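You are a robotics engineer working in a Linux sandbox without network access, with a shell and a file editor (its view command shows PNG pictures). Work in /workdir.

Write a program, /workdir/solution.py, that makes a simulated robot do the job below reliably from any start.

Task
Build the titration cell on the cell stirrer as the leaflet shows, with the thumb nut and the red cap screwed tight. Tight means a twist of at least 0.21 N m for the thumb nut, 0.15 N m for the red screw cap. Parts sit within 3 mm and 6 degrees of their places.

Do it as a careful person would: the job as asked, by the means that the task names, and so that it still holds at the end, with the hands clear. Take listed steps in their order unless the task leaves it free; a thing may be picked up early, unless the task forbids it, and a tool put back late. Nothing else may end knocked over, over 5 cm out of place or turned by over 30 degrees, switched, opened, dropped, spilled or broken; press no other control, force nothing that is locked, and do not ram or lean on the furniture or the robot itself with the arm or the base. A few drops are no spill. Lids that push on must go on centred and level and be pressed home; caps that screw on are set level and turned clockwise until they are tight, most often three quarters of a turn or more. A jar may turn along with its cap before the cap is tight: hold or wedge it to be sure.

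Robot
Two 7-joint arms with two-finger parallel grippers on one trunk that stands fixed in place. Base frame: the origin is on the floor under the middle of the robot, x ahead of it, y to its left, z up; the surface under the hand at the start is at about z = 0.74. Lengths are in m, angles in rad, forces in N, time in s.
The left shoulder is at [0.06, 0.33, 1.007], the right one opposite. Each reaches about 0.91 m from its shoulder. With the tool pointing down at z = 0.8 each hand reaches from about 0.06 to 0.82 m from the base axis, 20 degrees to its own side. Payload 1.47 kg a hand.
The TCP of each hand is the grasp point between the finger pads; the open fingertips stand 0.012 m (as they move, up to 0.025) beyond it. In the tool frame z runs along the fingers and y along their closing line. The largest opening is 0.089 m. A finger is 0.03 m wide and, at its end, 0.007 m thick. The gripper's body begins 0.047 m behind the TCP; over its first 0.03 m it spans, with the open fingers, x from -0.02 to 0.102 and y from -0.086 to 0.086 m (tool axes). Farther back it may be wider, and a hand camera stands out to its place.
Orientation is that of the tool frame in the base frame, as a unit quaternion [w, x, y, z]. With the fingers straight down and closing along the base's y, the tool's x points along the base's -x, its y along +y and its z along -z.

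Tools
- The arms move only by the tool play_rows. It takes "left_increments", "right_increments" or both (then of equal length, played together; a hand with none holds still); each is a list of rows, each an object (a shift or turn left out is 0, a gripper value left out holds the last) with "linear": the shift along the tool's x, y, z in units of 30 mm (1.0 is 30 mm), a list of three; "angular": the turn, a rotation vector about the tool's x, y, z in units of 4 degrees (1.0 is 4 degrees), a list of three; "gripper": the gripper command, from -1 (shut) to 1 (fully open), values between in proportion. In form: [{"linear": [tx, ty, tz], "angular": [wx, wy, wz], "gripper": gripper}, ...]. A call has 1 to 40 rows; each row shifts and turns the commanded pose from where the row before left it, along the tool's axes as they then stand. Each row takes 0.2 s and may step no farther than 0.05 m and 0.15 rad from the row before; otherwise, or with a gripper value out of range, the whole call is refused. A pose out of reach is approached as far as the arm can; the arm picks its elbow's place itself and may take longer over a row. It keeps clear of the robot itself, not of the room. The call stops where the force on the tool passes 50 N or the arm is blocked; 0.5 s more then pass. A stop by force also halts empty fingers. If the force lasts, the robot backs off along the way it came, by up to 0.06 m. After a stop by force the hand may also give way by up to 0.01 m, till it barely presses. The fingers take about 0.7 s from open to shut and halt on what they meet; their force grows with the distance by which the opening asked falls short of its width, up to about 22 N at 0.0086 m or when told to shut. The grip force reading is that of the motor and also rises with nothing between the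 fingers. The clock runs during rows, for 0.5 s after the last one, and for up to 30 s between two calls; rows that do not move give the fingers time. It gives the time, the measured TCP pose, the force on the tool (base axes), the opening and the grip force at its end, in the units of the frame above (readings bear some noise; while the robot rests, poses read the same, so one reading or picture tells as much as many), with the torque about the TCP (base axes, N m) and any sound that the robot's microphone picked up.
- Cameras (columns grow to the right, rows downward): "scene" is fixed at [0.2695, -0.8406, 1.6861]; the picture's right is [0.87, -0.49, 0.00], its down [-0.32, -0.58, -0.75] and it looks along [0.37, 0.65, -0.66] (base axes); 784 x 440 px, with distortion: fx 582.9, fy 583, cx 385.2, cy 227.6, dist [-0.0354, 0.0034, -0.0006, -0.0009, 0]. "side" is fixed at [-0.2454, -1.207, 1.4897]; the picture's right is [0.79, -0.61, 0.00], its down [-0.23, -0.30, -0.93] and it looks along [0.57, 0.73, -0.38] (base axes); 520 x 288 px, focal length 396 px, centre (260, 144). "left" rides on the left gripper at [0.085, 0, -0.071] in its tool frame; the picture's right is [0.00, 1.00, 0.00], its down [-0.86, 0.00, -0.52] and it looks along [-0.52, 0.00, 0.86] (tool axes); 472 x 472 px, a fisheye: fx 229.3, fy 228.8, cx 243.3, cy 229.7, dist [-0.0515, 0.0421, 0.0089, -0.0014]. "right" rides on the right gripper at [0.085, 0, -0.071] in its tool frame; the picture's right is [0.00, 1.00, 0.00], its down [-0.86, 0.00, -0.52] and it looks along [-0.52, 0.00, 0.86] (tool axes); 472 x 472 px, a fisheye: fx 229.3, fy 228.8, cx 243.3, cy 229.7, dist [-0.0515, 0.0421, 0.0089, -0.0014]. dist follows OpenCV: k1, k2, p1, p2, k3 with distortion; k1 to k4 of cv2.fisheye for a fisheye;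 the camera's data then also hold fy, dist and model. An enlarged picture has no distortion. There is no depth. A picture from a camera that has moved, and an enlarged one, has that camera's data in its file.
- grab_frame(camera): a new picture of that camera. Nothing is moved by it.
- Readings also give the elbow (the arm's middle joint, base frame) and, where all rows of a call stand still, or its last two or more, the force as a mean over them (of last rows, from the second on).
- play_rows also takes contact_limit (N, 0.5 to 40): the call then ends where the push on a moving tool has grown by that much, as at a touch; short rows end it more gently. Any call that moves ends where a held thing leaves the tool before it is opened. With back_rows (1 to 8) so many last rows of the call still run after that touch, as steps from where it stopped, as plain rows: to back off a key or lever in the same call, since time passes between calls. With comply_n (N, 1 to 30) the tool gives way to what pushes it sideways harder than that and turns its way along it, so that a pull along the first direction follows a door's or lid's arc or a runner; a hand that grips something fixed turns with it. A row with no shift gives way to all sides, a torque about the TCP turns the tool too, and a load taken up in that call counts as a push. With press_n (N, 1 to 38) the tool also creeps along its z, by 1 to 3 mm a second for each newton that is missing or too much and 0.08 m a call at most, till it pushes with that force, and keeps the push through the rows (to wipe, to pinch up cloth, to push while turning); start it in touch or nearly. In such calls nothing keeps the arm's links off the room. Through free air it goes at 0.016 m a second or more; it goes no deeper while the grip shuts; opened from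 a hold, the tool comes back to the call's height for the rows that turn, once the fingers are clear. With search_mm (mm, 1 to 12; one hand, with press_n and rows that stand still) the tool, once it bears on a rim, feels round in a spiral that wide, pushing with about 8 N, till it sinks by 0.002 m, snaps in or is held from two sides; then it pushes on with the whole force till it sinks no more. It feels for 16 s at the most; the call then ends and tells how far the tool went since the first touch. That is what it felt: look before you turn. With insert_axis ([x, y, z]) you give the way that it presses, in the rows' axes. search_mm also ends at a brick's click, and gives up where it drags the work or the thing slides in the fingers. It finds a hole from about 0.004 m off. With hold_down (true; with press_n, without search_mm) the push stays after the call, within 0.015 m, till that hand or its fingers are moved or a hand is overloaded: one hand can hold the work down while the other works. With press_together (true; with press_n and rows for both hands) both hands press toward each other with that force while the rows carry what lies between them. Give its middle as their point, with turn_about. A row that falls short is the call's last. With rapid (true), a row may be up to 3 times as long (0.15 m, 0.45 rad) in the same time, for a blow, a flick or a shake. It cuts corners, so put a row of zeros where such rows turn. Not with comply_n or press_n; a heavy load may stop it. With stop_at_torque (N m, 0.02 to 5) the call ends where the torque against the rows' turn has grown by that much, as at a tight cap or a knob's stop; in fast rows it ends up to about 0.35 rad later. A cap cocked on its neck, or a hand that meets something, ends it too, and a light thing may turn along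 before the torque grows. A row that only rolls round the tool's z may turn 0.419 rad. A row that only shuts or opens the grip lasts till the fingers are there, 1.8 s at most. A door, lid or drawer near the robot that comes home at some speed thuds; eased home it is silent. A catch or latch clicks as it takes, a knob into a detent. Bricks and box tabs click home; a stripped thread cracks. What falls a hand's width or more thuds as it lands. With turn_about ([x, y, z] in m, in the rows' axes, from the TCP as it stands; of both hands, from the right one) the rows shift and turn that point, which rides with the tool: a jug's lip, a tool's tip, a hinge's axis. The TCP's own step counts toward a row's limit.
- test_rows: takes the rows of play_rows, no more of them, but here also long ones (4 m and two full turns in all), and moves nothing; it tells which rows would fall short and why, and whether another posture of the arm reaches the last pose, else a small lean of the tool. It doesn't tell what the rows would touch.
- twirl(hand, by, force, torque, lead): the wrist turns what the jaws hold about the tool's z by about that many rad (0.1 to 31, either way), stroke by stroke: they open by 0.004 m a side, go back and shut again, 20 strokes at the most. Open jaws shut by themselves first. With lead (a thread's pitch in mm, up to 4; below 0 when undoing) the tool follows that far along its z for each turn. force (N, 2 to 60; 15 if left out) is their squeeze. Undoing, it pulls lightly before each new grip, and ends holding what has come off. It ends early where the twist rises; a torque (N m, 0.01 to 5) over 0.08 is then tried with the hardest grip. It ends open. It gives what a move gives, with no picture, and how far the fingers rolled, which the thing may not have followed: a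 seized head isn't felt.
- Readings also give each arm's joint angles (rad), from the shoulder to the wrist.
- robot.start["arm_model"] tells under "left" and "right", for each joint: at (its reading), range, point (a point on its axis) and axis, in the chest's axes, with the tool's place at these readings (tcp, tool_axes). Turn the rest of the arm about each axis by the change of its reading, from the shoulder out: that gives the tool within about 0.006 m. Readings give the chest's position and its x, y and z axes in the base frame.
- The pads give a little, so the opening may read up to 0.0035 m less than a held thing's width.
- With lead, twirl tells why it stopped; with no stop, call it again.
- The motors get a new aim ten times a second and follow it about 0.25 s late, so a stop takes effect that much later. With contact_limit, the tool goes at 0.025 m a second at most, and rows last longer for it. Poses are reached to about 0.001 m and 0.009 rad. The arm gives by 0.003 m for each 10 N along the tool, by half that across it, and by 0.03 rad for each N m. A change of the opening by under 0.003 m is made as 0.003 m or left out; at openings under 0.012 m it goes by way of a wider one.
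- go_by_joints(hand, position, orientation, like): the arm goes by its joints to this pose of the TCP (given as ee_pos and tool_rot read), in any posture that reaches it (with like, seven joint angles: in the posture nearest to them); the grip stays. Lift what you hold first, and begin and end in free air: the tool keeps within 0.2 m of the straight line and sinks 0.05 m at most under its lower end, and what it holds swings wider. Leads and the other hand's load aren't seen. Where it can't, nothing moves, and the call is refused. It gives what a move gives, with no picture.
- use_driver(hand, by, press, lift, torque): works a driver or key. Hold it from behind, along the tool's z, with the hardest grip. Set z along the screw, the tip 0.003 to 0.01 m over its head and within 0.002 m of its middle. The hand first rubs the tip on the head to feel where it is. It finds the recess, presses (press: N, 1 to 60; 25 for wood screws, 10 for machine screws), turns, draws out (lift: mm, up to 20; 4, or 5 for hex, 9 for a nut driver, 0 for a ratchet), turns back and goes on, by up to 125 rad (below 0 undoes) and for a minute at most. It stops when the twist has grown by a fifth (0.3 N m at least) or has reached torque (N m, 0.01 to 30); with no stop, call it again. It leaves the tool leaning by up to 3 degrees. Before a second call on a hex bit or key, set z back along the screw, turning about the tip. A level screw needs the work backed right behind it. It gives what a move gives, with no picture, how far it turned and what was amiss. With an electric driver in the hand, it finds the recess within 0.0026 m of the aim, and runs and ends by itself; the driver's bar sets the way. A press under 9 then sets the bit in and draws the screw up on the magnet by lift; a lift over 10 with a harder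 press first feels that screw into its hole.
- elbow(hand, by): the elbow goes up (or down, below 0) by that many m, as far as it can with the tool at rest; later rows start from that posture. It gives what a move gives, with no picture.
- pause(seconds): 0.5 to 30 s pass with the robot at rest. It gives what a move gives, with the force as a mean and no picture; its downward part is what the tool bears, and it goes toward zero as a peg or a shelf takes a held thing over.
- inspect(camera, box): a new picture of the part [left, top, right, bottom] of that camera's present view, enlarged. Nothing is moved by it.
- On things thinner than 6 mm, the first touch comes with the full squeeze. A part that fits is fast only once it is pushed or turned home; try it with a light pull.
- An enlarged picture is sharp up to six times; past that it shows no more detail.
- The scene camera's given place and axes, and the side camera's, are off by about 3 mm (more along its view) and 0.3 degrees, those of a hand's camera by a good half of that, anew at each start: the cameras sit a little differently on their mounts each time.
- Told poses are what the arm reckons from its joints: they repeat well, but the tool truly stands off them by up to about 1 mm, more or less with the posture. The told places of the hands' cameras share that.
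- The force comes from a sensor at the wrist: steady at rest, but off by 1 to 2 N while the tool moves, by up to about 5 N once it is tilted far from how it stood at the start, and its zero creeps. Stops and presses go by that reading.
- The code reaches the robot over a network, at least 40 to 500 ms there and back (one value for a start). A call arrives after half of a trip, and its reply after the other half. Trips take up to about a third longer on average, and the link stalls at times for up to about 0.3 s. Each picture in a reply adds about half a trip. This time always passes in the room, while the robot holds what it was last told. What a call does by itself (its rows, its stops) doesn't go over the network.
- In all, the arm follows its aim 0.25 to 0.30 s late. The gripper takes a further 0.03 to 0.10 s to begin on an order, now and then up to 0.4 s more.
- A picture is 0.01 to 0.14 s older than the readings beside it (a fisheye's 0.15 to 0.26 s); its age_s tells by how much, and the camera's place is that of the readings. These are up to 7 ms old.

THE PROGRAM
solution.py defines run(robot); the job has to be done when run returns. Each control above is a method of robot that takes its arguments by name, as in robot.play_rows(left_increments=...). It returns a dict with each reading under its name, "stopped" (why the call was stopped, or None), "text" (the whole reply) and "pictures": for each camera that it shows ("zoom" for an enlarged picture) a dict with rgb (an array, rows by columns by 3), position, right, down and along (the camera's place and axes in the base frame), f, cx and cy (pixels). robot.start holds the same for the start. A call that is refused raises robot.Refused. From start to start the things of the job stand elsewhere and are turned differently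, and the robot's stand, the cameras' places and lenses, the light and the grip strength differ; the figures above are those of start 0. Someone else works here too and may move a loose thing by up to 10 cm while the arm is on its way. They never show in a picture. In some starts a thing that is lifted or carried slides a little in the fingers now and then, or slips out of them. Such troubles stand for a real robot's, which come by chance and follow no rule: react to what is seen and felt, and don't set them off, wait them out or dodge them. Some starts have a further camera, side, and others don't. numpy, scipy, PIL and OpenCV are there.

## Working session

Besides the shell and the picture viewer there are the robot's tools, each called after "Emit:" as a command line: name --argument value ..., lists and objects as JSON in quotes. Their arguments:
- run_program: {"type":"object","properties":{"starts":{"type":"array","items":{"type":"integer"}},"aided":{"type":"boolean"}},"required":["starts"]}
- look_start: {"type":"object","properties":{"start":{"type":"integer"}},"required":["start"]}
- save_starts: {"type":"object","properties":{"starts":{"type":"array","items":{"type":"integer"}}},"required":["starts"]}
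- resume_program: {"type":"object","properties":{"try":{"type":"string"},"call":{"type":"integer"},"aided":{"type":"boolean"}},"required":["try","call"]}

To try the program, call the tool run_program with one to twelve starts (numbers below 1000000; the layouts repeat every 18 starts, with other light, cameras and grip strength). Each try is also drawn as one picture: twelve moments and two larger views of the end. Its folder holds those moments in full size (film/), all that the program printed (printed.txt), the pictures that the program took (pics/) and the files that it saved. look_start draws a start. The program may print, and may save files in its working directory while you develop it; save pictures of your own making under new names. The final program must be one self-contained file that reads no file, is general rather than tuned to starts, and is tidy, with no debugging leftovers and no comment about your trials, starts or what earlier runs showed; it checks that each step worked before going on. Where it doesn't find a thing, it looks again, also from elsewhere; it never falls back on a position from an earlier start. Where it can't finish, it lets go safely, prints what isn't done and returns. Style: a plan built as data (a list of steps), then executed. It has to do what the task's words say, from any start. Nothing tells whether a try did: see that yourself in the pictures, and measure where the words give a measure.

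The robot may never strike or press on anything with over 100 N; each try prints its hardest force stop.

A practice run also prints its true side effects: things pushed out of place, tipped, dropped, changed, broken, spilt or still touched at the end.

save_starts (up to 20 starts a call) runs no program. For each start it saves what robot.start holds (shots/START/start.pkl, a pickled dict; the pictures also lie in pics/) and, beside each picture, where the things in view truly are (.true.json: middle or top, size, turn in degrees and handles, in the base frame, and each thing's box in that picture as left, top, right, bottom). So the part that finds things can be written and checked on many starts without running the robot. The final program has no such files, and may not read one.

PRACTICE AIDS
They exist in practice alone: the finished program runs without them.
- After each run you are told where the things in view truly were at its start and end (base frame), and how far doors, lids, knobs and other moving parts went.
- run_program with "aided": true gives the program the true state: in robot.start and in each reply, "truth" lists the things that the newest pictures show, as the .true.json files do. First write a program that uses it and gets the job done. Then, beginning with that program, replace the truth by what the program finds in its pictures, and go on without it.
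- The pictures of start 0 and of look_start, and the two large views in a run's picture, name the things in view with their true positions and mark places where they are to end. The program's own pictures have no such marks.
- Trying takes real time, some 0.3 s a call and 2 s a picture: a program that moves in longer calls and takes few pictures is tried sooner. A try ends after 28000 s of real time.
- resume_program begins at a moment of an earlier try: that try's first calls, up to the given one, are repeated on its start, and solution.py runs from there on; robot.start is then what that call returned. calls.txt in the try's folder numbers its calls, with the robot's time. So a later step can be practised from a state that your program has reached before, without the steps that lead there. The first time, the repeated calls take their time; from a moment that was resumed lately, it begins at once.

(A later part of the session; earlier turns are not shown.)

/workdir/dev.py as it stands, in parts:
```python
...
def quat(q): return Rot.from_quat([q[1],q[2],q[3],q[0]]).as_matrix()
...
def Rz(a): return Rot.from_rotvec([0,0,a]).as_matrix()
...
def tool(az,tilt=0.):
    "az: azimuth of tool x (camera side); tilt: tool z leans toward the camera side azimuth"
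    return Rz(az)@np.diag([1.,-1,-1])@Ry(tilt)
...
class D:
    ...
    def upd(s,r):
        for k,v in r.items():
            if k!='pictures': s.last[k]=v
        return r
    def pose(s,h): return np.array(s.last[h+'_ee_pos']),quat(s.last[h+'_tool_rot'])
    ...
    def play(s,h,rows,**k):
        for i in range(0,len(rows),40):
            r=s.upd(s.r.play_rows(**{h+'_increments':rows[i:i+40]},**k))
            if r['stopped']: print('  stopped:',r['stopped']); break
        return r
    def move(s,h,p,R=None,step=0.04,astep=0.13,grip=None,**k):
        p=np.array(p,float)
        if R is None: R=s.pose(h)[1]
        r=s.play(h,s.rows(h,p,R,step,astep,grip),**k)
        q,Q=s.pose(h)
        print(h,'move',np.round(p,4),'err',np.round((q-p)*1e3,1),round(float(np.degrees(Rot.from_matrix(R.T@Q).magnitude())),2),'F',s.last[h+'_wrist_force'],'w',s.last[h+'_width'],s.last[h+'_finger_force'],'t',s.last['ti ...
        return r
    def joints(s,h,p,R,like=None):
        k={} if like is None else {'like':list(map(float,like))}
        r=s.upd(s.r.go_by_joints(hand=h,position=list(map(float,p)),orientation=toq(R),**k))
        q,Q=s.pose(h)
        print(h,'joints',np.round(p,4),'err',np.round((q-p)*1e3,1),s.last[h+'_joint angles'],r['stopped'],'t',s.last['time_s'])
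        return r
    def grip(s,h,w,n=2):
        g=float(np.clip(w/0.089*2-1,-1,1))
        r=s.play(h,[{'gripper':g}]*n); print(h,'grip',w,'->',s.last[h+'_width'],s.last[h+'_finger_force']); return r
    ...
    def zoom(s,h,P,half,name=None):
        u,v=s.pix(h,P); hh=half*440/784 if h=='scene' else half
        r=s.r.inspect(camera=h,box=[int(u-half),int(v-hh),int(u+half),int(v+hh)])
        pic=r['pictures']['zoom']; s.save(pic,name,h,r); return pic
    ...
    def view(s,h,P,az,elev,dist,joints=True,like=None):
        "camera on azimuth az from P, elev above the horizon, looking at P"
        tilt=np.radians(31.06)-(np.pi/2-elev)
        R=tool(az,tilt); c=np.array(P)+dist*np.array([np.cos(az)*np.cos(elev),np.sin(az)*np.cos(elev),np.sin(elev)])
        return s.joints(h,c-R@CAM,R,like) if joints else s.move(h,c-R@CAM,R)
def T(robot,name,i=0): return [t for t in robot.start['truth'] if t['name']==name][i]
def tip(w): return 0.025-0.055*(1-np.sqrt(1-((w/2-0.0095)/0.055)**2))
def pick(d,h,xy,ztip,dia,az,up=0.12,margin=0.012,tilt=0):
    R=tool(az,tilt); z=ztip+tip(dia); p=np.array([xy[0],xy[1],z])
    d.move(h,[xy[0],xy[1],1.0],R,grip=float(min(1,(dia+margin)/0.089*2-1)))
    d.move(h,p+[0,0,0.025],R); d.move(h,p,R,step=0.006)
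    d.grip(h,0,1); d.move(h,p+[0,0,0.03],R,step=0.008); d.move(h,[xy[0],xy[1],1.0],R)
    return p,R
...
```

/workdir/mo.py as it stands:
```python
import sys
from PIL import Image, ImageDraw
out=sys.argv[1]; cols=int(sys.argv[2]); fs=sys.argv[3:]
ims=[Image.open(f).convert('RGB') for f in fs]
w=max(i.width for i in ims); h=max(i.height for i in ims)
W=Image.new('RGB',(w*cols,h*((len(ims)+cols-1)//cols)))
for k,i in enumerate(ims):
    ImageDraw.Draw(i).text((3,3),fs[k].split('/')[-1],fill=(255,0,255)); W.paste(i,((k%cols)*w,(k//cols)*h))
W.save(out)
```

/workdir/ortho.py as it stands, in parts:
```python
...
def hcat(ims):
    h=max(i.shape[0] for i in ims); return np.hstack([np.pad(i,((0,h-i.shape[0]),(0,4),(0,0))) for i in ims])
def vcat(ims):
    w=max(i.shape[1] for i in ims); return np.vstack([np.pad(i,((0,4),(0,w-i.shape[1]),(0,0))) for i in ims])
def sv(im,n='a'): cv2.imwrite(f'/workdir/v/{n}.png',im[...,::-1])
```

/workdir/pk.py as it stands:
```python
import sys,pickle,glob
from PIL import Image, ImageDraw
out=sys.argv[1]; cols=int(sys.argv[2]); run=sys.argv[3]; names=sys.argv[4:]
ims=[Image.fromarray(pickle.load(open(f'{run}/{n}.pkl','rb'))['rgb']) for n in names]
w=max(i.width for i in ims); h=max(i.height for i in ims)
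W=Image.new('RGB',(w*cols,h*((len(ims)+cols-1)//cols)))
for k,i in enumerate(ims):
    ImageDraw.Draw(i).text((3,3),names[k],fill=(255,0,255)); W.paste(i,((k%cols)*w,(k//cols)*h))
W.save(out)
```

View /workdir/v/a.png

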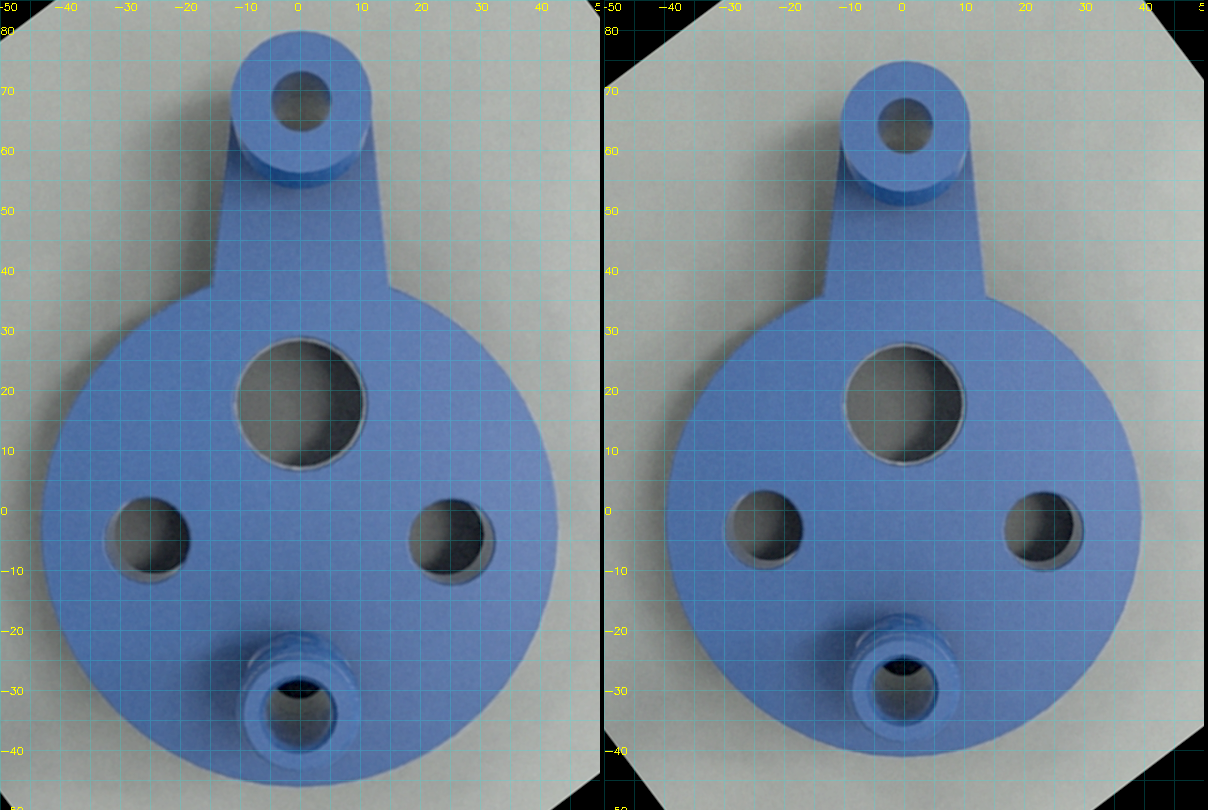

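```bash
cd /workdir
cat > t.py <<'EOF'
from ortho import *
from dev import *
ims=[]
for s in range(12):
    d=pickle.load(open(f'shots/{s}/start.pkl','rb'))
    for h in('left','right'):
        p=d['pictures'][h]; R=quat(d[h+'_tool_rot']); A=R.T@np.array([p['right'],p['down'],p['along']]).T
        a=np.radians(31.06); A0=np.array([[0,1,0],[-np.cos(a),0,-np.sin(a)],[-np.sin(a),0,np.cos(a)]]).T
        print(s,h,np.round(R.T@(p['position']-np.array(d[h+'_ee_pos']))*1e3,1),np.round(np.degrees(Rot.from_matrix(A0.T@A).as_rotvec()),2))
        im=cv2.resize(p['rgb'][255:305,125:175],None,fx=4,fy=4,interpolation=cv2.INTER_CUBIC); cv2.line(im,(100,0),(100,200),(255,0,0));cv2.line(im,(0,50),(200,50),(255,0,0)); ims.append(im)
sv(vcat([hcat(ims[i:i+6]) for i in range(0,24,6)]))
EOF
python3 t.py
```

```text
0 left [ 87.    0.4 -71.6] [ 0.    0.09 -0.01]
0 right [ 85.7  -1.2 -70.9] [ 0.06  0.06 -0.02]
1 left [ 85.5  -1.  -71.4] [-0.26  0.05  0.04]
1 right [ 84.6  -0.2 -70.4] [-0.25  0.12 -0.03]
2 left [ 85.    2.1 -71.7] [-0.23  0.09 -0.02]
2 right [ 86.3   0.2 -71. ] [-0.16  0.08 -0.03]
3 left [ 83.4  -0.6 -71.8] [-0.03  0.05  0.02]
3 right [ 84.6   1.1 -70.8] [0.01 0.12 0.03]
4 left [ 85.3   1.4 -71.6] [-0.04  0.01  0.01]
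4 right [ 86.3   0.1 -70.7] [-0.09  0.07 -0.01]
5 left [ 84.1  -0.9 -71.4] [-0.04  0.01 -0.14]
5 right [ 84.7   0.6 -70.5] [-0.09 -0.02 -0.1 ]
6 left [ 83.7   0.1 -71.3] [-0.03  0.12  0.01]
6 right [ 84.7   0.8 -70.7] [-0.06  0.07  0.06]
7 left [ 86.1   0.3 -71.3] [-0.05 -0.02 -0.01]
7 right [ 85.4  -0.8 -70.5] [-0.01 -0.03  0.03]
8 left [ 84.    0.8 -71.6] [ 0.01 -0.05 -0.04]
8 right [ 85.7   0.7 -70.7] [-0.02 -0.03 -0.07]
9 left [ 84.7   1.4 -71.3] [ 0.08 -0.    0.02]
9 right [ 85.8   0.5 -70.9] [0.05 0.   0.08]
10 left [ 84.5   1.2 -71.3] [-0.06  0.01  0.  ]
10 right [ 86.1   0.4 -70.8] [-0.02  0.02 -0.02]
11 left [ 86.8   0.5 -71.7] [-0.14 -0.02 -0.04]
11 right [ 86.   -0.9 -70.6] [-0.16 -0.05 -0.01]
```

View /workdir/v/a.png

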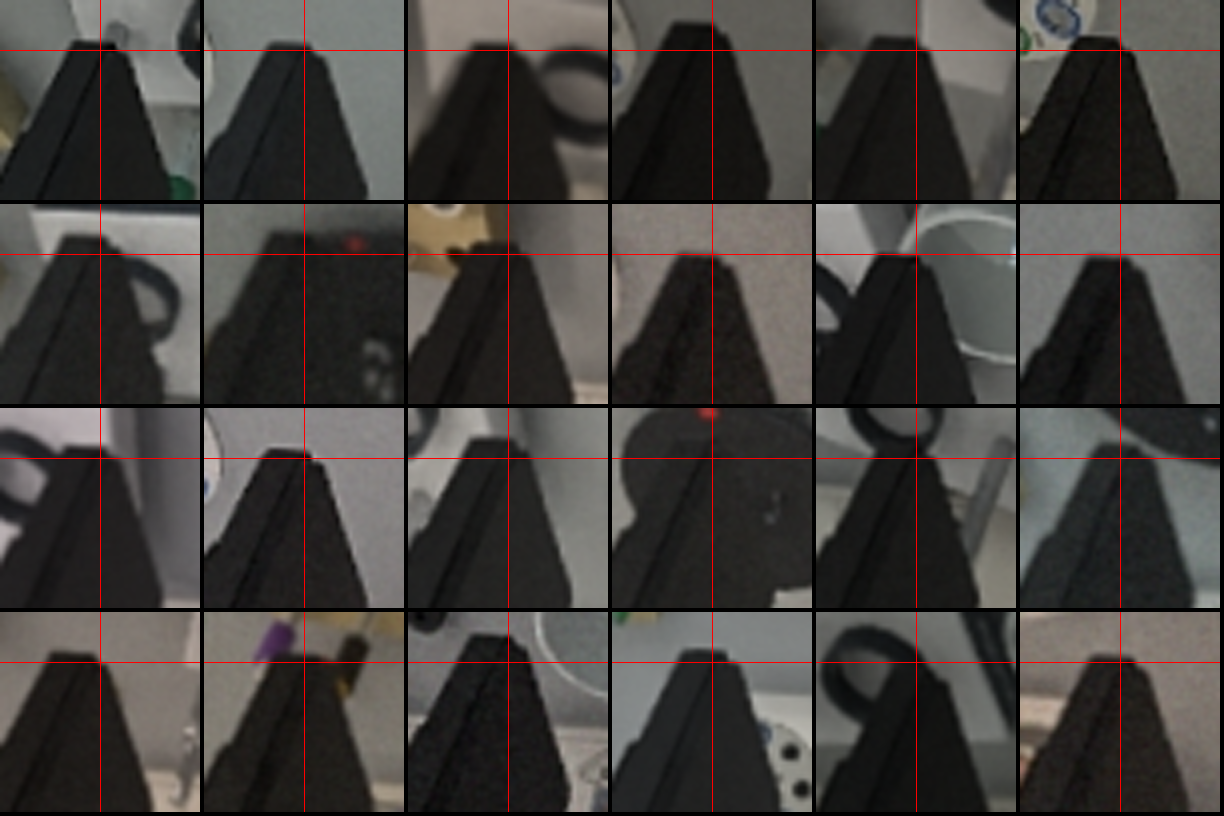

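```bash
cd /workdir; cat >> dev.py <<'EOF'
def short(r): return ' | '.join(l for l in r['text'].split('\n') if not l.startswith(('left_','right_','chest','time_s')))
def state(d,h,tag,r=None):
    print('   ',tag,'p',d.last[h+'_ee_pos'],'F',d.last[h+'_wrist_force'],'T',d.last[h+'_wrist_torque'],'w',d.last[h+'_width'],d.last[h+'_finger_force'],'t',d.last['time_s'],short(r) if r else '')
def truth(d,name,cam='scene'):
    r=d.r.grab_frame(camera=cam)
    for t in r['truth']:
        if t['name']==name: print('    TRUTH',t)
def fine(d,h,p,R):
    d.move(h,p,R)
    for i in range(3):
        e=np.array(p)-d.pose(h)[0]
        if np.linalg.norm(e[:2])<0.0004: break
        d.play(h,[{'linear':list(map(float,R.T@e/0.03))},{}]); print('      fine',np.round((d.pose(h)[0]-p)*1e3,1))
def down(d,h,dz,lim,step=0.002):
    n=int(np.ceil(dz/step)); r=d.play(h,[{'linear':[0,0,dz/n/0.03]}]*n,contact_limit=lim); state(d,h,'down',r); return r
def press(d,h,f,n=8,**k):
    r=d.play(h,[{}]*n,press_n=f,**k); state(d,h,f'press {f}',r); return r
def release(d,h,w,up=1.03):
    d.grip(h,w,2); state(d,h,'released'); p,R=d.pose(h); d.move(h,p+[0,0,0.02],R,step=0.007); d.move(h,[p[0],p[1],up],R)
EOF
cat > e5.py <<'EOF'
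def run(robot):
    d=D(robot); rad=np.radians
    S=np.array(T(robot,'cell stirrer')['centre']); yaw=rad(T(robot,'cell stirrer')['yaw']); Q=Rz(yaw)
    def at(x,y,z): p=S+Q@[x,y-0.018,0]; p[2]=z; return p
    d.move('right',[0.45,-0.42,1.08])
    h='left'
    d.view(h,at(0,0,0.79),rad(200),rad(80),0.3,joints=False); d.zoom(h,at(0,0,0.79),90,'st0')
    az=yaw+np.pi/2
    t=T(robot,'glass cell body'); pick(d,h,t['centre'][:2],0.815,0.076,az)
    R=tool(az); d.move(h,at(0,0,1.03),R); z=0.78+0.075+tip(0.076)
    fine(d,h,at(0,0,z+0.022),R); down(d,h,0.03,6); press(d,h,10); d.zoom(h,at(0,0,0.84),110,'glass_in'); release(d,h,0.089); truth(d,'glass cell body',h)
    t=T(robot,'stirring disc'); pick(d,h,t['centre'][:2],0.7445,0.02,az)
    d.move(h,at(0,0,1.0),R); fine(d,h,at(0,0,0.88+tip(0.02)),R); down(d,h,0.05,3,0.004); r=d.grip(h,0.025,2); state(d,h,'drop',r); d.move(h,at(0,0,1.0),R); truth(d,'stirring disc',h); d.zoom(h,at(0,0,0.82),60,'disc_in')
    t=T(robot,'cell lid'); a=rad(t['yaw']+90); xy=np.array(t['centre'][:2])-0.018*np.array([np.cos(a),np.sin(a)])
    pick(d,h,xy,0.746,0.0865,a+np.pi)
    R=tool(az+np.pi-2*np.pi*0); print('lid az',np.degrees(a+np.pi),np.degrees(az+np.pi))
    d.move(h,at(0,0,1.03),R); z=0.873+0.006+tip(0.0865)
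    fine(d,h,at(0,0,z+0.045),R); d.zoom(h,at(0,0,0.93),110,'lid_pre'); down(d,h,0.052,6); press(d,h,10); press(d,h,25);release(d,h,0.089); truth(d,'cell lid',h)
    d.move(h,[0.45,0.25,1.08]); 
    h='right'
    t=T(robot,'thumb nut'); pick(d,h,t['centre'][:2],0.744,0.028,rad(100)); R=tool(rad(100))
    z=0.921+0.004+tip(0.028); d.move(h,at(0,0.068,1.03),R); fine(d,h,at(0,0.068,z+0.004),R); down(d,h,0.02,5); press(d,h,6,search_mm=4); truth(d,'thumb nut',h)
EOF
cat dev.py e5.py > solution.py
```

```text
(no output)
```

Emit:
run_program --starts '[4]' --aided true

```text
start 4: the program crashed; ended at 65 s after 45 calls; force stops 0; side effects: kc lid is still touched; picture: runs/008_start4/film.png
truly, at the start (base frame, m): cell stirrer middle [0.386, -0.149, 0.831], turned 114.0 degrees; glass cell body middle [0.383, 0.099, 0.79], turned 38.0 degrees; stirring disc middle [0.608, 0.143, 0.745], turned 132.0 degrees; cell lid middle [0.469, 0.301, 0.76], turned -99.0 degrees; rubber septum middle [0.565, -0.304, 0.774], turned -99.0 degrees; wide joint sleeve middle [0.582, -0.185, 0.772], turned -99.0 degrees; narrow joint sleeve middle [0.576, -0.225, 0.772], turned -99.0 degrees; narrow joint sleeve middle [0.571, -0.265, 0.772], turned -99.0 degrees; generator electrode middle [0.678, -0.075, 0.785], turned 149.0 degrees; orange drying tube middle [0.628, -0.233, 0.793], turned -99.0 degrees; black indicator electrode middle [0.622, -0.272, 0.796], turned -99.0 degrees; gas inlet tube middle [0.616, -0.312, 0.794], turned -99.0 degrees; thumb nut middle [0.407, -0.036, 0.748], turned 164.0 degrees; red screw cap middle [0.605, 0.025, 0.751], turned -106.0 degrees; electrode holder middle [0.599, -0.249, 0.757], turned -99.0 degrees; turntable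 knob middle [0.5, -0.495, 0.748], turned 90.0 degrees
truly, at the end (base frame, m): cell stirrer middle [0.386, -0.149, 0.831], turned 114.0 degrees; glass cell body middle [0.403, -0.143, 0.832], turned 38.0 degrees; stirring disc middle [0.403, -0.143, 0.791], turned 126.0 degrees; cell lid middle [0.466, 0.273, 0.845], turned -109.0 degrees; rubber septum middle [0.565, -0.304, 0.774], turned -99.0 degrees; wide joint sleeve middle [0.582, -0.185, 0.772], turned -99.0 degrees; narrow joint sleeve middle [0.576, -0.225, 0.772], turned -99.0 degrees; narrow joint sleeve middle [0.571, -0.265, 0.772], turned -99.0 degrees; generator electrode middle [0.678, -0.075, 0.785], turned 149.0 degrees; orange drying tube middle [0.628, -0.233, 0.793], turned -99.0 degrees; black indicator electrode middle [0.622, -0.272, 0.796], turned -99.0 degrees; gas inlet tube middle [0.616, -0.312, 0.794], turned -99.0 degrees; thumb nut middle [0.407, -0.036, 0.748], turned 164.0 degrees; red screw cap middle [0.605, 0.025, 0.751], turned -106.0 degrees; turntable knob middle [0.5, -0.495, 0.748], turned 90.0 degrees; brass spacer middle [0.49, -0.555, 0.748], turned 90.0 degrees
5, -5.411]
left move [ 0.4024 -0.1417  1.    ] err [-0.7  0.3 -2. ] 0.23 F [0.0, 0.0, 0.4] w 0.0253 0.1 t 51.1
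    TRUTH {'name': 'stirring disc', 'centre': [0.403, -0.143, 0.791], 'size': [0.02, 0.02, 0.011], 'yaw': 126.0, 'tilt': 0, 'foot_top_z': [0.786, 0.797]}
left move [0.4512 0.3038 1.    ] err [-0.3 -0.2  0. ] 0.33 F [0.1, 0.3, 0.3] w 0.0888 0.1 t 54.4
left move [0.4512 0.3038 0.7844] err [ 0.8 -1.1  1. ] 0.26 F [0.0, 0.1, 0.4] w 0.0888 0.3 t 56.2
left move [0.4512 0.3038 0.7594] err [-0.2  0.1 -0.5] 0.13 F [-0.1, 0.1, 0.0] w 0.0888 0.1 t 57.8
left grip 0 -> 0.0861 27.7
left move [0.4512 0.3038 0.7894] err [-0.8  0.1 -0.2] 0.23 F [-0.2, 0.2, -0.7] w 0.0861 28.0 t 60.6
  stopped: stopped in row 3 (left hand): the arm was blocked; the commanded pose is now the measured one
left move [0.4512 0.3038 1.    ] err [  -0.    -0.2 -164.9] 1.26 F [-0.4, 0.2, -0.9] w 0.0861 27.8 t 61.7
lid az 171.0 384.00000000000006
  stopped: stopped in row 2 (left hand): the arm was blocked (forearm on something outside); the commanded pose is now the measured one
left move [ 0.4024 -0.1417  1.03  ] err [  48.8  436.  -189. ] 141.87 F [0.0, 0.0, -0.8] w 0.0861 27.6 t 63.5
  stopped: stopped in row 3 (left hand): the arm was blocked; the commanded pose is now the measured one
left move [ 0.4024 -0.1417  0.9374] err [ 46.7 420.2 -93.9] 136.78 F [-0.1, 0.0, -0.7] w 0.0861 27.5 t 64.5
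Traceback (most recent call last):
  File "solution.py", line 125, in run
    fine(d,h,at(0,0,z+0.045),R); d.zoom(h,at(0,0,0.93),110,'lid_pre'); down(d,h,0.052,6); press(d,h,10); press(d,h,25);release(d,h,0.089); truth(d,'cell lid',h)
    ~~~~^^^^^^^^^^^^^^^^^^^^^^^
  File "solution.py", line 101, in fine
    d.play(h,[{'linear':list(map(float,R.T@e/0.03))},{}]); print('      fine',np.round((d.pose(h)[0]-p)*1e3,1))
    ~~~~~~^^^^^^^^^^^^^^^^^^^^^^^^^^^^^^^^^^^^^^^^^^^^^^^
  File "solution.py", line 33, in play
    r=s.upd(s.r.play_rows(**{h+'_increments':rows[i:i+40]},**k))
            ~~~~~~~~~~~~~^^^^^^^^^^^^^^^^^^^^^^^^^^^^^^^^^^^^^^
Refused: row 1 steps farther than a row can; nothing moved
```

```bash
cd /workdir; sed -n 1,42p runs/008_start4/printed.txt | cut -c1-330; python3 pk.py v/b.png 3 runs/008_start4 st0 glass_in disc_in; python3 mo.py v/c.png 2 v/b.png runs/008_start4/film/11*
```

```text
right move [ 0.45 -0.42  1.08] err [ 0.  -0.1  0.7] 0.16 F [-0.1, 0.6, 0.0] w 0.0888 0.0 t 1.8
left move [ 0.4041 -0.1411  0.9886] err [-0.9 -0.1 -0.6] 0.15 F [-0.1, 0.1, -0.3] w 0.0888 0.2 t 3.7
left move [0.383 0.099 1.   ] err [0.  0.  0.1] 0.39 F [-0.1, 0.2, -0.1] w 0.0888 0.0 t 5.8
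left move [0.383 0.099 0.857] err [ 0.1 -0.8  0.7] 0.23 F [0.2, -0.1, 0.5] w 0.0888 0.1 t 7.1
left move [0.383 0.099 0.832] err [-0.3  0.4  0.3] 0.28 F [-0.1, 0.1, -0.1] w 0.0888 0.0 t 8.7
left grip 0 -> 0.076 27.7
left move [0.383 0.099 0.862] err [ 0.6  0.1 -0.3] 0.29 F [0.0, -0.1, -1.4] w 0.076 27.7 t 11.7
left move [0.383 0.099 1.   ] err [-0.1  0.1 -0.3] 0.47 F [0.0, -0.1, -1.7] w 0.076 27.8 t 13.1
left move [ 0.4024 -0.1417  1.03  ] err [ 1.1 -0.5  1.6] 0.12 F [0.3, 0.1, -0.9] w 0.076 27.7 t 15.0
left move [ 0.4024 -0.1417  0.894 ] err [ 0.4  0.5 -0.4] 0.26 F [0.0, 0.2, -1.4] w 0.076 27.8 t 16.6
      fine [-0.4 -0.2  0.3]
      fine [-0.3 -0.1  0.2]
  stopped: stopped in row 14 (left hand): the force on the tool changed by as much as was asked; the commanded pose now lies on the row's line, as far along as the tool got
    down p [0.4026, -0.1423, 0.8741] F [-0.1, 0.1, 0.1] T [0.01, -0.02, 0.01] w 0.076 28.5 t 21.7 left joints allow a turn about the tool's z of: [1.745, -5.411] | stopped in row 14 (left hand): the force on the tool changed by as much as was asked; the commanded pose now lies on the row's line, as far along as the tool got
    press 10 p [0.4027, -0.1424, 0.874] F [-1.6, 2.1, 8.9] T [0.18, 0.08, 0.0] w 0.076 28.0 t 23.9 left joints allow a turn about the tool's z of: [1.745, -5.411]
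left grip 0.089 -> 0.0888 0.1
    released p [0.4026, -0.1423, 0.874] F [-0.1, 0.1, 0.1] T [-0.01, -0.01, 0.01] w 0.0888 0.1 t 26.0 
left move [ 0.4026 -0.1423  0.894 ] err [ 0.2  0.  -5.6] 0.0 F [-0.1, 0.1, -0.1] w 0.0888 0.0 t 27.1
left move [ 0.4026 -0.1423  1.03  ] err [-1.1  0.7  0.7] 0.0 F [-0.2, 0.2, 0.2] w 0.0888 0.0 t 28.7
    TRUTH {'name': 'glass cell body', 'centre': [0.403, -0.143, 0.832], 'size': [0.076, 0.074, 0.1], 'yaw': 38.0, 'tilt': 0, 'foot_top_z': [0.782, 0.882]}
left move [0.608 0.143 1.   ] err [ 0.6 -1.1 -0.6] 0.15 F [-0.4, -0.6, 0.3] w 0.0317 0.1 t 31.1
left move [0.608  0.143  0.7945] err [-0.1  1.  -0.7] 0.12 F [-0.1, 0.1, 0.0] w 0.0317 0.1 t 33.0
left move [0.608  0.143  0.7695] err [ 0.3 -0.3 -0.5] 0.01 F [-0.1, 0.1, 0.2] w 0.0317 0.1 t 34.6
left grip 0 -> 0.0195 27.6
left move [0.608  0.143  0.7995] err [-0.4  0.1 -0.3] 0.01 F [0.0, 0.1, -0.3] w 0.0195 27.6 t 37.1
left move [0.608 0.143 1.   ] err [-0.2  0.5 -0.2] 0.16 F [0.3, 0.1, -0.5] w 0.0195 27.8 t 38.9
left move [ 0.4024 -0.1417  1.    ] err [ 2.6 -0.7 -0.2] 0.43 F [0.3, 0.2, 0.2] w 0.0195 28.0 t 41.2
left move [ 0.4024 -0.1417  0.905 ] err [-0.3  0.3  1.4] 0.26 F [-0.5, -0.1, 0.6] w 0.0195 28.5 t 42.4
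      fine [-0.4 -0.5 -0.7]
      fine [-0.1  1.1 -0.1]
      fine [-0.8 -0.7 -0.1]
    down p [0.4026, -0.1422, 0.8555] F [0.2, 0.0, 0.7] T [0.0, 0.03, 0.02] w 0.0195 27.4 t 48.4 left joints allow a turn about the tool's z of: [1.745, -5.411]
left grip 0.025 -> 0.0237 0.1
    drop p [0.4032, -0.1428, 0.8579] F [-0.1, 0.4, 3.6] T [-0.02, -0.01, 0.0] w 0.0237 0.1 t 49.6 left joints allow a turn about the tool's z of: [1.745, -5.411]
left move [ 0.4024 -0.1417  1.    ] err [-0.7  0.3 -2. ] 0.23 F [0.0, 0.0, 0.4] w 0.0253 0.1 t 51.1
    TRUTH {'name': 'stirring disc', 'centre': [0.403, -0.143, 0.791], 'size': [0.02, 0.02, 0.011], 'yaw': 126.0, 'tilt': 0, 'foot_top_z': [0.786, 0.797]}
left move [0.4512 0.3038 1.    ] err [-0.3 -0.2  0. ] 0.33 F [0.1, 0.3, 0.3] w 0.0888 0.1 t 54.4
left move [0.4512 0.3038 0.7844] err [ 0.8 -1.1  1. ] 0.26 F [0.0, 0.1, 0.4] w 0.0888 0.3 t 56.2
left move [0.4512 0.3038 0.7594] err [-0.2  0.1 -0.5] 0.13 F [-0.1, 0.1, 0.0] w 0.0888 0.1 t 57.8
left grip 0 -> 0.0861 27.7
left move [0.4512 0.3038 0.7894] err [-0.8  0.1 -0.2] 0.23 F [-0.2, 0.2, -0.7] w 0.0861 28.0 t 60.6
  stopped: stopped in row 3 (left hand): the arm was blocked; the commanded pose is now the measured one
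```

View /workdir/v/c.png

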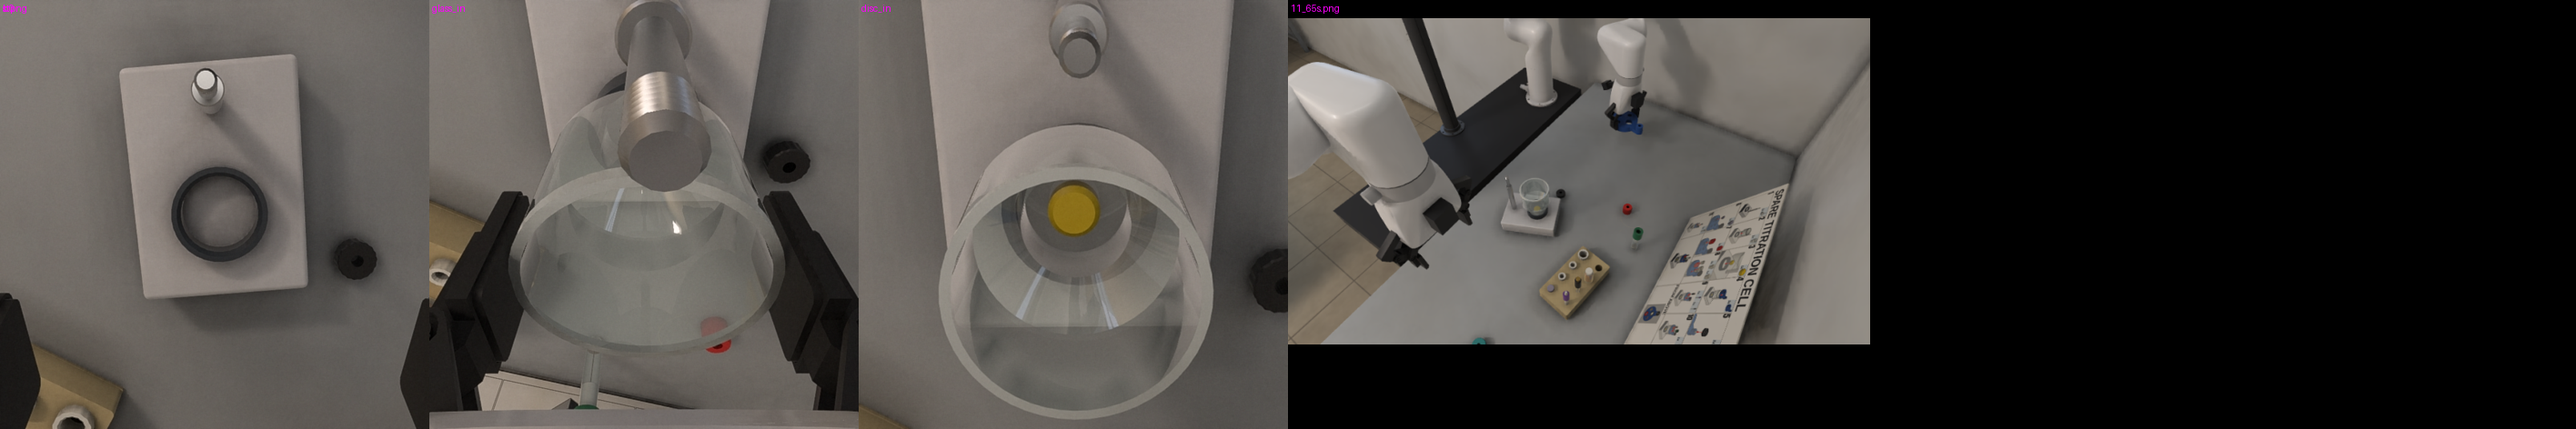

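```bash
cd /workdir
cat >> dev.py <<'EOF'
def skew_rot(axis,a):
    K=np.array([[0,-axis[2],axis[1]],[axis[2],0,-axis[0]],[-axis[1],axis[0],0]])
    return np.eye(3)+np.sin(a)[:,None,None]*K+(1-np.cos(a))[:,None,None]*(K@K)
class Kin:
    def __init__(s,m,chest=(0,0,1.007)):
        s.q0=np.array(m['at']); s.pt=np.array(m['point'])+chest; s.ax=np.array(m['axis']); s.ax/=np.linalg.norm(s.ax,axis=1)[:,None]
        s.tcp=np.array(m['tcp'])+chest; s.R0=Rot.from_matrix(np.array(m['tool_axes']).T).as_matrix(); s.rng=np.array(m['range'])
    def fk(s,q):
        q=np.atleast_2d(q); R=np.tile(np.eye(3),(len(q),1,1)); t=np.zeros((len(q),3)); P=[];A=[]
        for j in range(7):
            P.append(R@s.pt[j]+t); A.append(R@s.ax[j]); R=R@skew_rot(s.ax[j],q[:,j]-s.q0[j]); t=P[-1]-R@s.pt[j]
        return R@s.tcp+t,R@s.R0,np.stack(P,1),np.stack(A,1)
    def ik(s,p,R):
        p=np.atleast_2d(p); R=np.reshape(R,(-1,3,3)); w=p-0.247*R[:,:,2]-s.pt[0]
        q=np.tile([0,0.2,0,1.6,0,1.2,0.],(len(p),1)); q[:,0]=np.arctan2(w[:,1],w[:,0])*s.ax[0,2]
        for it in range(25):
            pp,RR,P,A=s.fk(q); e=np.hstack([p-pp,0.25*Rot.from_matrix(R@RR.transpose(0,2,1)).as_rotvec()])
            if it==0:
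                x=np.einsum('nji,nj->ni',RR,R[:,:,0]); q[:,6]=np.arctan2(x[:,1],x[:,0])*np.sign(np.sum(A[:,6]*RR[:,:,2],1)); continue
            J=np.concatenate([np.cross(A,pp[:,None]-P),0.25*A],2).transpose(0,2,1); J[:,:,2]=0
            dq=(J.transpose(0,2,1)@np.linalg.solve(J@J.transpose(0,2,1)+1e-4*np.eye(6),e[...,None]))[...,0]
            q+=dq*np.minimum(1,0.4/np.abs(dq).max(1,keepdims=True).clip(1e-9))
        q[:,6]=(q[:,6]+np.pi)%(2*np.pi)-np.pi
        return q,np.linalg.norm(e,axis=1)
import json
MODEL=json.loads('''@@MODEL@@''')
KIN={h:Kin(MODEL[h]) for h in MODEL}
def go(d,h,p,R):
    q,e=KIN[h].ik(np.array(p,float),R); print('    ik',np.round(q[0],2),round(float(e[0]),4)); return d.joints(h,np.array(p,float),R,q[0])
def pick(d,h,xy,ztip,dia,az,up=0.12,margin=0.012,tilt=0,zup=1.0):
    R=tool(az,tilt); z=ztip+tip(dia); p=np.array([xy[0],xy[1],z])
    go(d,h,[xy[0],xy[1],zup],R)
    d.move(h,p+[0,0,0.025+max(0,0.04-dia)],R,grip=float(min(1,(dia+margin)/0.089*2-1))); d.move(h,p,R,step=0.008)
    d.grip(h,0,1); d.move(h,p+[0,0,0.03],R,step=0.008); d.move(h,[xy[0],xy[1],zup],R); print('    q',d.last[h+'_joint angles'])
    return p,R
EOF
python3 - <<'EOF'
import pickle,json
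m=pickle.load(open('/workdir/shots/0/start.pkl','rb'))['arm_model']
s=open('/workdir/dev.py').read().replace('@@MODEL@@',json.dumps(m,default=lambda x:x.tolist())); open('/workdir/dev.py','w').write(s)
EOF
cat > t.py <<'EOF'
from dev import *
import time
for s in range(18):
    d=pickle.load(open(f'shots/{s}/start.pkl','rb'))
    print([np.round((KIN[h].fk(np.array(d['arm_model'][h]['at']))[0][0]-d[h+'_ee_pos'])*1e3,1) for h in KIN],end=' ')
print()
for h,y in(('left',0.33),('right',-0.33)):
  for az in(0,90,270):
    print(h,az,np.round(KIN[h].ik([0.5,y,1.0],tool(np.radians(az)))[0],2))
for z in(0.77,0.85,0.94,1.02,1.08):
  for tilt in(0,15,30):
    rr=np.arange(0.5,0.9,0.005); q,e=KIN['left'].ik(np.c_[0.06+rr,0.33+0*rr,z+0*rr],[tool(0,np.radians(tilt))]*len(rr)); 
    print(z,tilt,round(rr[e<1e-3].max(),3),round(rr[(e<1e-3)&(q[:,3]>0.8)].max(),3),np.round(q[e<1e-3][-1],2))
EOF
python3 t.py
cat > e6.py <<'EOF'
def run(robot):
    d=D(robot); rad=np.radians
    S=np.array(T(robot,'cell stirrer')['centre']); yaw=rad(T(robot,'cell stirrer')['yaw']); Q=Rz(yaw)
    def at(x,y,z): p=S+Q@[x,y-0.018,0]; p[2]=z; return p
    if S[0]>0.45:
        h='right'; d.move('left',[0.42,0.25,1.08])
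        R=tool(yaw); go(d,h,at(0,0,1.0),R); d.move(h,at(0,0,0.83),R); p=at(0,0,0.784+tip(0.057)); d.move(h,p,R,step=0.008); d.grip(h,0,1); state(d,h,'gripped')
        for i in range(3): d.move(h,d.pose(h)[0]+[-0.01,0,0],R,step=0.003); state(d,h,'drag'); truth(d,'cell stirrer',h)
        d.move(h,d.pose(h)[0]+[0,0,0.015],R,step=0.003); state(d,h,'lift'); truth(d,'cell stirrer',h)
        d.move(h,d.pose(h)[0]+[-0.07,0,0],Rz(-0.7)@R,step=0.01,astep=0.05); state(d,h,'carry'); truth(d,'cell stirrer',h)
        down(d,h,0.02,8); press(d,h,10); 
        for i in range(2): r=d.play(h,[{}]*2); state(d,h,'still',r)
        d.grip(h,0.075,2); state(d,h,'open'); r=d.play(h,[{}]*2); state(d,h,'still',r)
        for i in range(3): r=d.play(h,[{'linear':[0,0,-0.01/0.03]}]); state(d,h,'up10',r)
        d.move(h,d.pose(h)[0]+[0,0,0.18]); 
        for i in range(6):
            r=d.play(h,[{'linear':[0.03/0.03*(-1)**(i//2),0,0]}]); state(d,h,'x30'); d.upd(robot.pause(seconds=1)); state(d,h,'pause')
        return
    go(d,'right',[0.35,-0.5,1.08],tool(rad(90)))
    h='left'
    az=rad(-60)
    t=T(robot,'glass cell body'); pick(d,h,t['centre'][:2],0.815,0.076,az)
    R=tool(yaw-np.pi/2); go(d,h,at(0,0,1.06),R); z=0.782+0.075+tip(0.076)
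    fine(d,h,at(0,0,z+0.018),R); down(d,h,0.03,6,0.004); release(d,h,0.089)
    t=T(robot,'stirring disc'); pick(d,h,t['centre'][:2],0.7445,0.02,az)
    go(d,h,at(0,0,1.0),R); d.move(h,at(0,0,0.88+tip(0.02)),R); fine(d,h,at(0,0,0.837+tip(0.02)),R); r=d.grip(h,0.025,2); state(d,h,'drop',r); d.move(h,at(0,0,1.0),R); truth(d,'stirring disc',h)
    t=T(robot,'cell lid'); a=rad(t['yaw']+90); xy=np.array(t['centre'][:2])-0.018*np.array([np.cos(a),np.sin(a)])
    pick(d,h,xy,0.746,0.0865,a)
    R=tool(yaw+np.pi/2)
    go(d,h,at(0,0,1.03),R); z=0.874+0.006+tip(0.0865)
    fine(d,h,at(0,0,z+0.045),R); d.zoom(h,at(0,0,0.93),110,'lid_pre'); down(d,h,0.052,6,0.004); press(d,h,10); press(d,h,25);release(d,h,0.089); truth(d,'cell lid',h)
    go(d,h,[0.45,0.3,1.08],tool(rad(-90))); 
    h='right'
    t=T(robot,'thumb nut'); pick(d,h,t['centre'][:2],0.744,0.028,rad(80)); R=tool(rad(80))
    z=0.921+0.004+tip(0.028); go(d,h,at(0,0.068,1.03),R); fine(d,h,at(0,0.068,z+0.004),R); down(d,h,0.02,5); press(d,h,6,search_mm=4); truth(d,'thumb nut',h)
EOF
cat dev.py e6.py > solution.py
```

```text
[array([ 0. , -0.3, -0.1]), array([-0.1, -0.2, -0. ])] [array([-0.1, -0.2,  0.2]), array([-0.1, -0.2,  0.3])] [array([-0.1, -0. ,  0.1]), array([-0.2, -0.2,  0.2])] [array([ 0.2, -0.3,  0.3]), array([-0.2, -0.1,  0.2])] [array([-0.1, -0.2,  0.1]), array([-0.2, -0.1,  0. ])] [array([ 0.2, -0.2,  0.1]), array([-0.2, -0.3, -0. ])] [array([ 0.1, -0.1,  0. ]), array([-0.1, -0.3,  0. ])] [array([ 0.1, -0.2,  0. ]), array([-0.2, -0.3,  0.2])] [array([-0. , -0.4, -0.2]), array([-0.2, -0.5,  0.1])] [array([ 0.1, -0.1,  0. ]), array([-0. , -0.2,  0.1])] [array([ 0. , -0.2, -0. ]), array([-0.4, -0.1,  0.2])] [array([-0.2, -0.2,  0.1]), array([-0. , -0.1, -0.2])] [array([-0.1, -0.3,  0. ]), array([-0.1, -0.3,  0.2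])] [array([ 0.2, -0.1,  0.1]), array([-0.2, -0.2,  0.1])] [array([ 0.2, -0.2,  0.1]), array([ 0.1, -0.4,  0.2])] [array([ 0.1, -0.2,  0.2]), array([-0.1, -0.3, -0. ])] [array([ 0.1, -0.1,  0.1]), array([-0.2, -0.3,  0.1])] [array([-0.1, -0.2,  0.1]), array([ 0. , -0.2,  0.2])] 
left 0 [[ 0.   -0.12  0.    2.08  0.    1.18  0.  ]]
left 90 [[-0.   -0.12  0.    2.08  0.    1.18  1.57]]
left 270 [[ 0.   -0.12  0.    2.08  0.    1.18 -1.57]]
right 0 [[-0.   -0.12  0.    2.08 -0.    1.18 -0.  ]]
right 90 [[-0.   -0.12  0.    2.08 -0.    1.18 -1.57]]
right 270 [[ 0.   -0.12  0.    2.08 -0.    1.18  1.57]]
0.77 0 0.725 0.71 [ 0.    1.38  0.    0.4  -0.    1.36  0.  ]
0.77 15 0.785 0.77 [ 0.    1.37  0.    0.5  -0.    1.01  0.  ]
0.77 30 0.835 0.82 [ 0.    1.47  0.    0.43 -0.    0.72  0.  ]
0.85 0 0.715 0.705 [ 0.    1.14  0.    0.61 -0.    1.39  0.  ]
0.85 15 0.78 0.77 [ 0.    1.19  0.    0.6  -0.    1.09  0.  ]
0.85 30 0.835 0.82 [ 0.    1.27  0.    0.58 -0.    0.77  0.  ]
0.94 0 0.7 0.685 [ 0.    1.11  0.    0.4  -0.    1.63  0.  ]
0.94 15 0.765 0.75 [ 0.    1.05  0.    0.59 -0.    1.24  0.  ]
0.94 30 0.83 0.815 [ 0.    1.23  0.    0.4  -0.    0.99  0.  ]
1.02 0 0.67 0.655 [ 0.    0.94  0.    0.48 -0.    1.73  0.  ]
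1.02 15 0.74 0.725 [ 0.    0.92  0.    0.59 -0.    1.36  0.  ]
1.02 30 0.81 0.795 [ 0.    1.09  0.    0.41 -0.    1.11  0.  ]
1.08 0 0.64 0.625 [ 0.    0.84  0.    0.47 -0.    1.83  0.  ]
1.08 15 0.715 0.7 [ 0.    0.85  0.    0.54 -0.    1.49  0.  ]
1.08 30 0.785 0.77 [ 0.    0.89  0.    0.6  -0.    1.13  0.  ]
```

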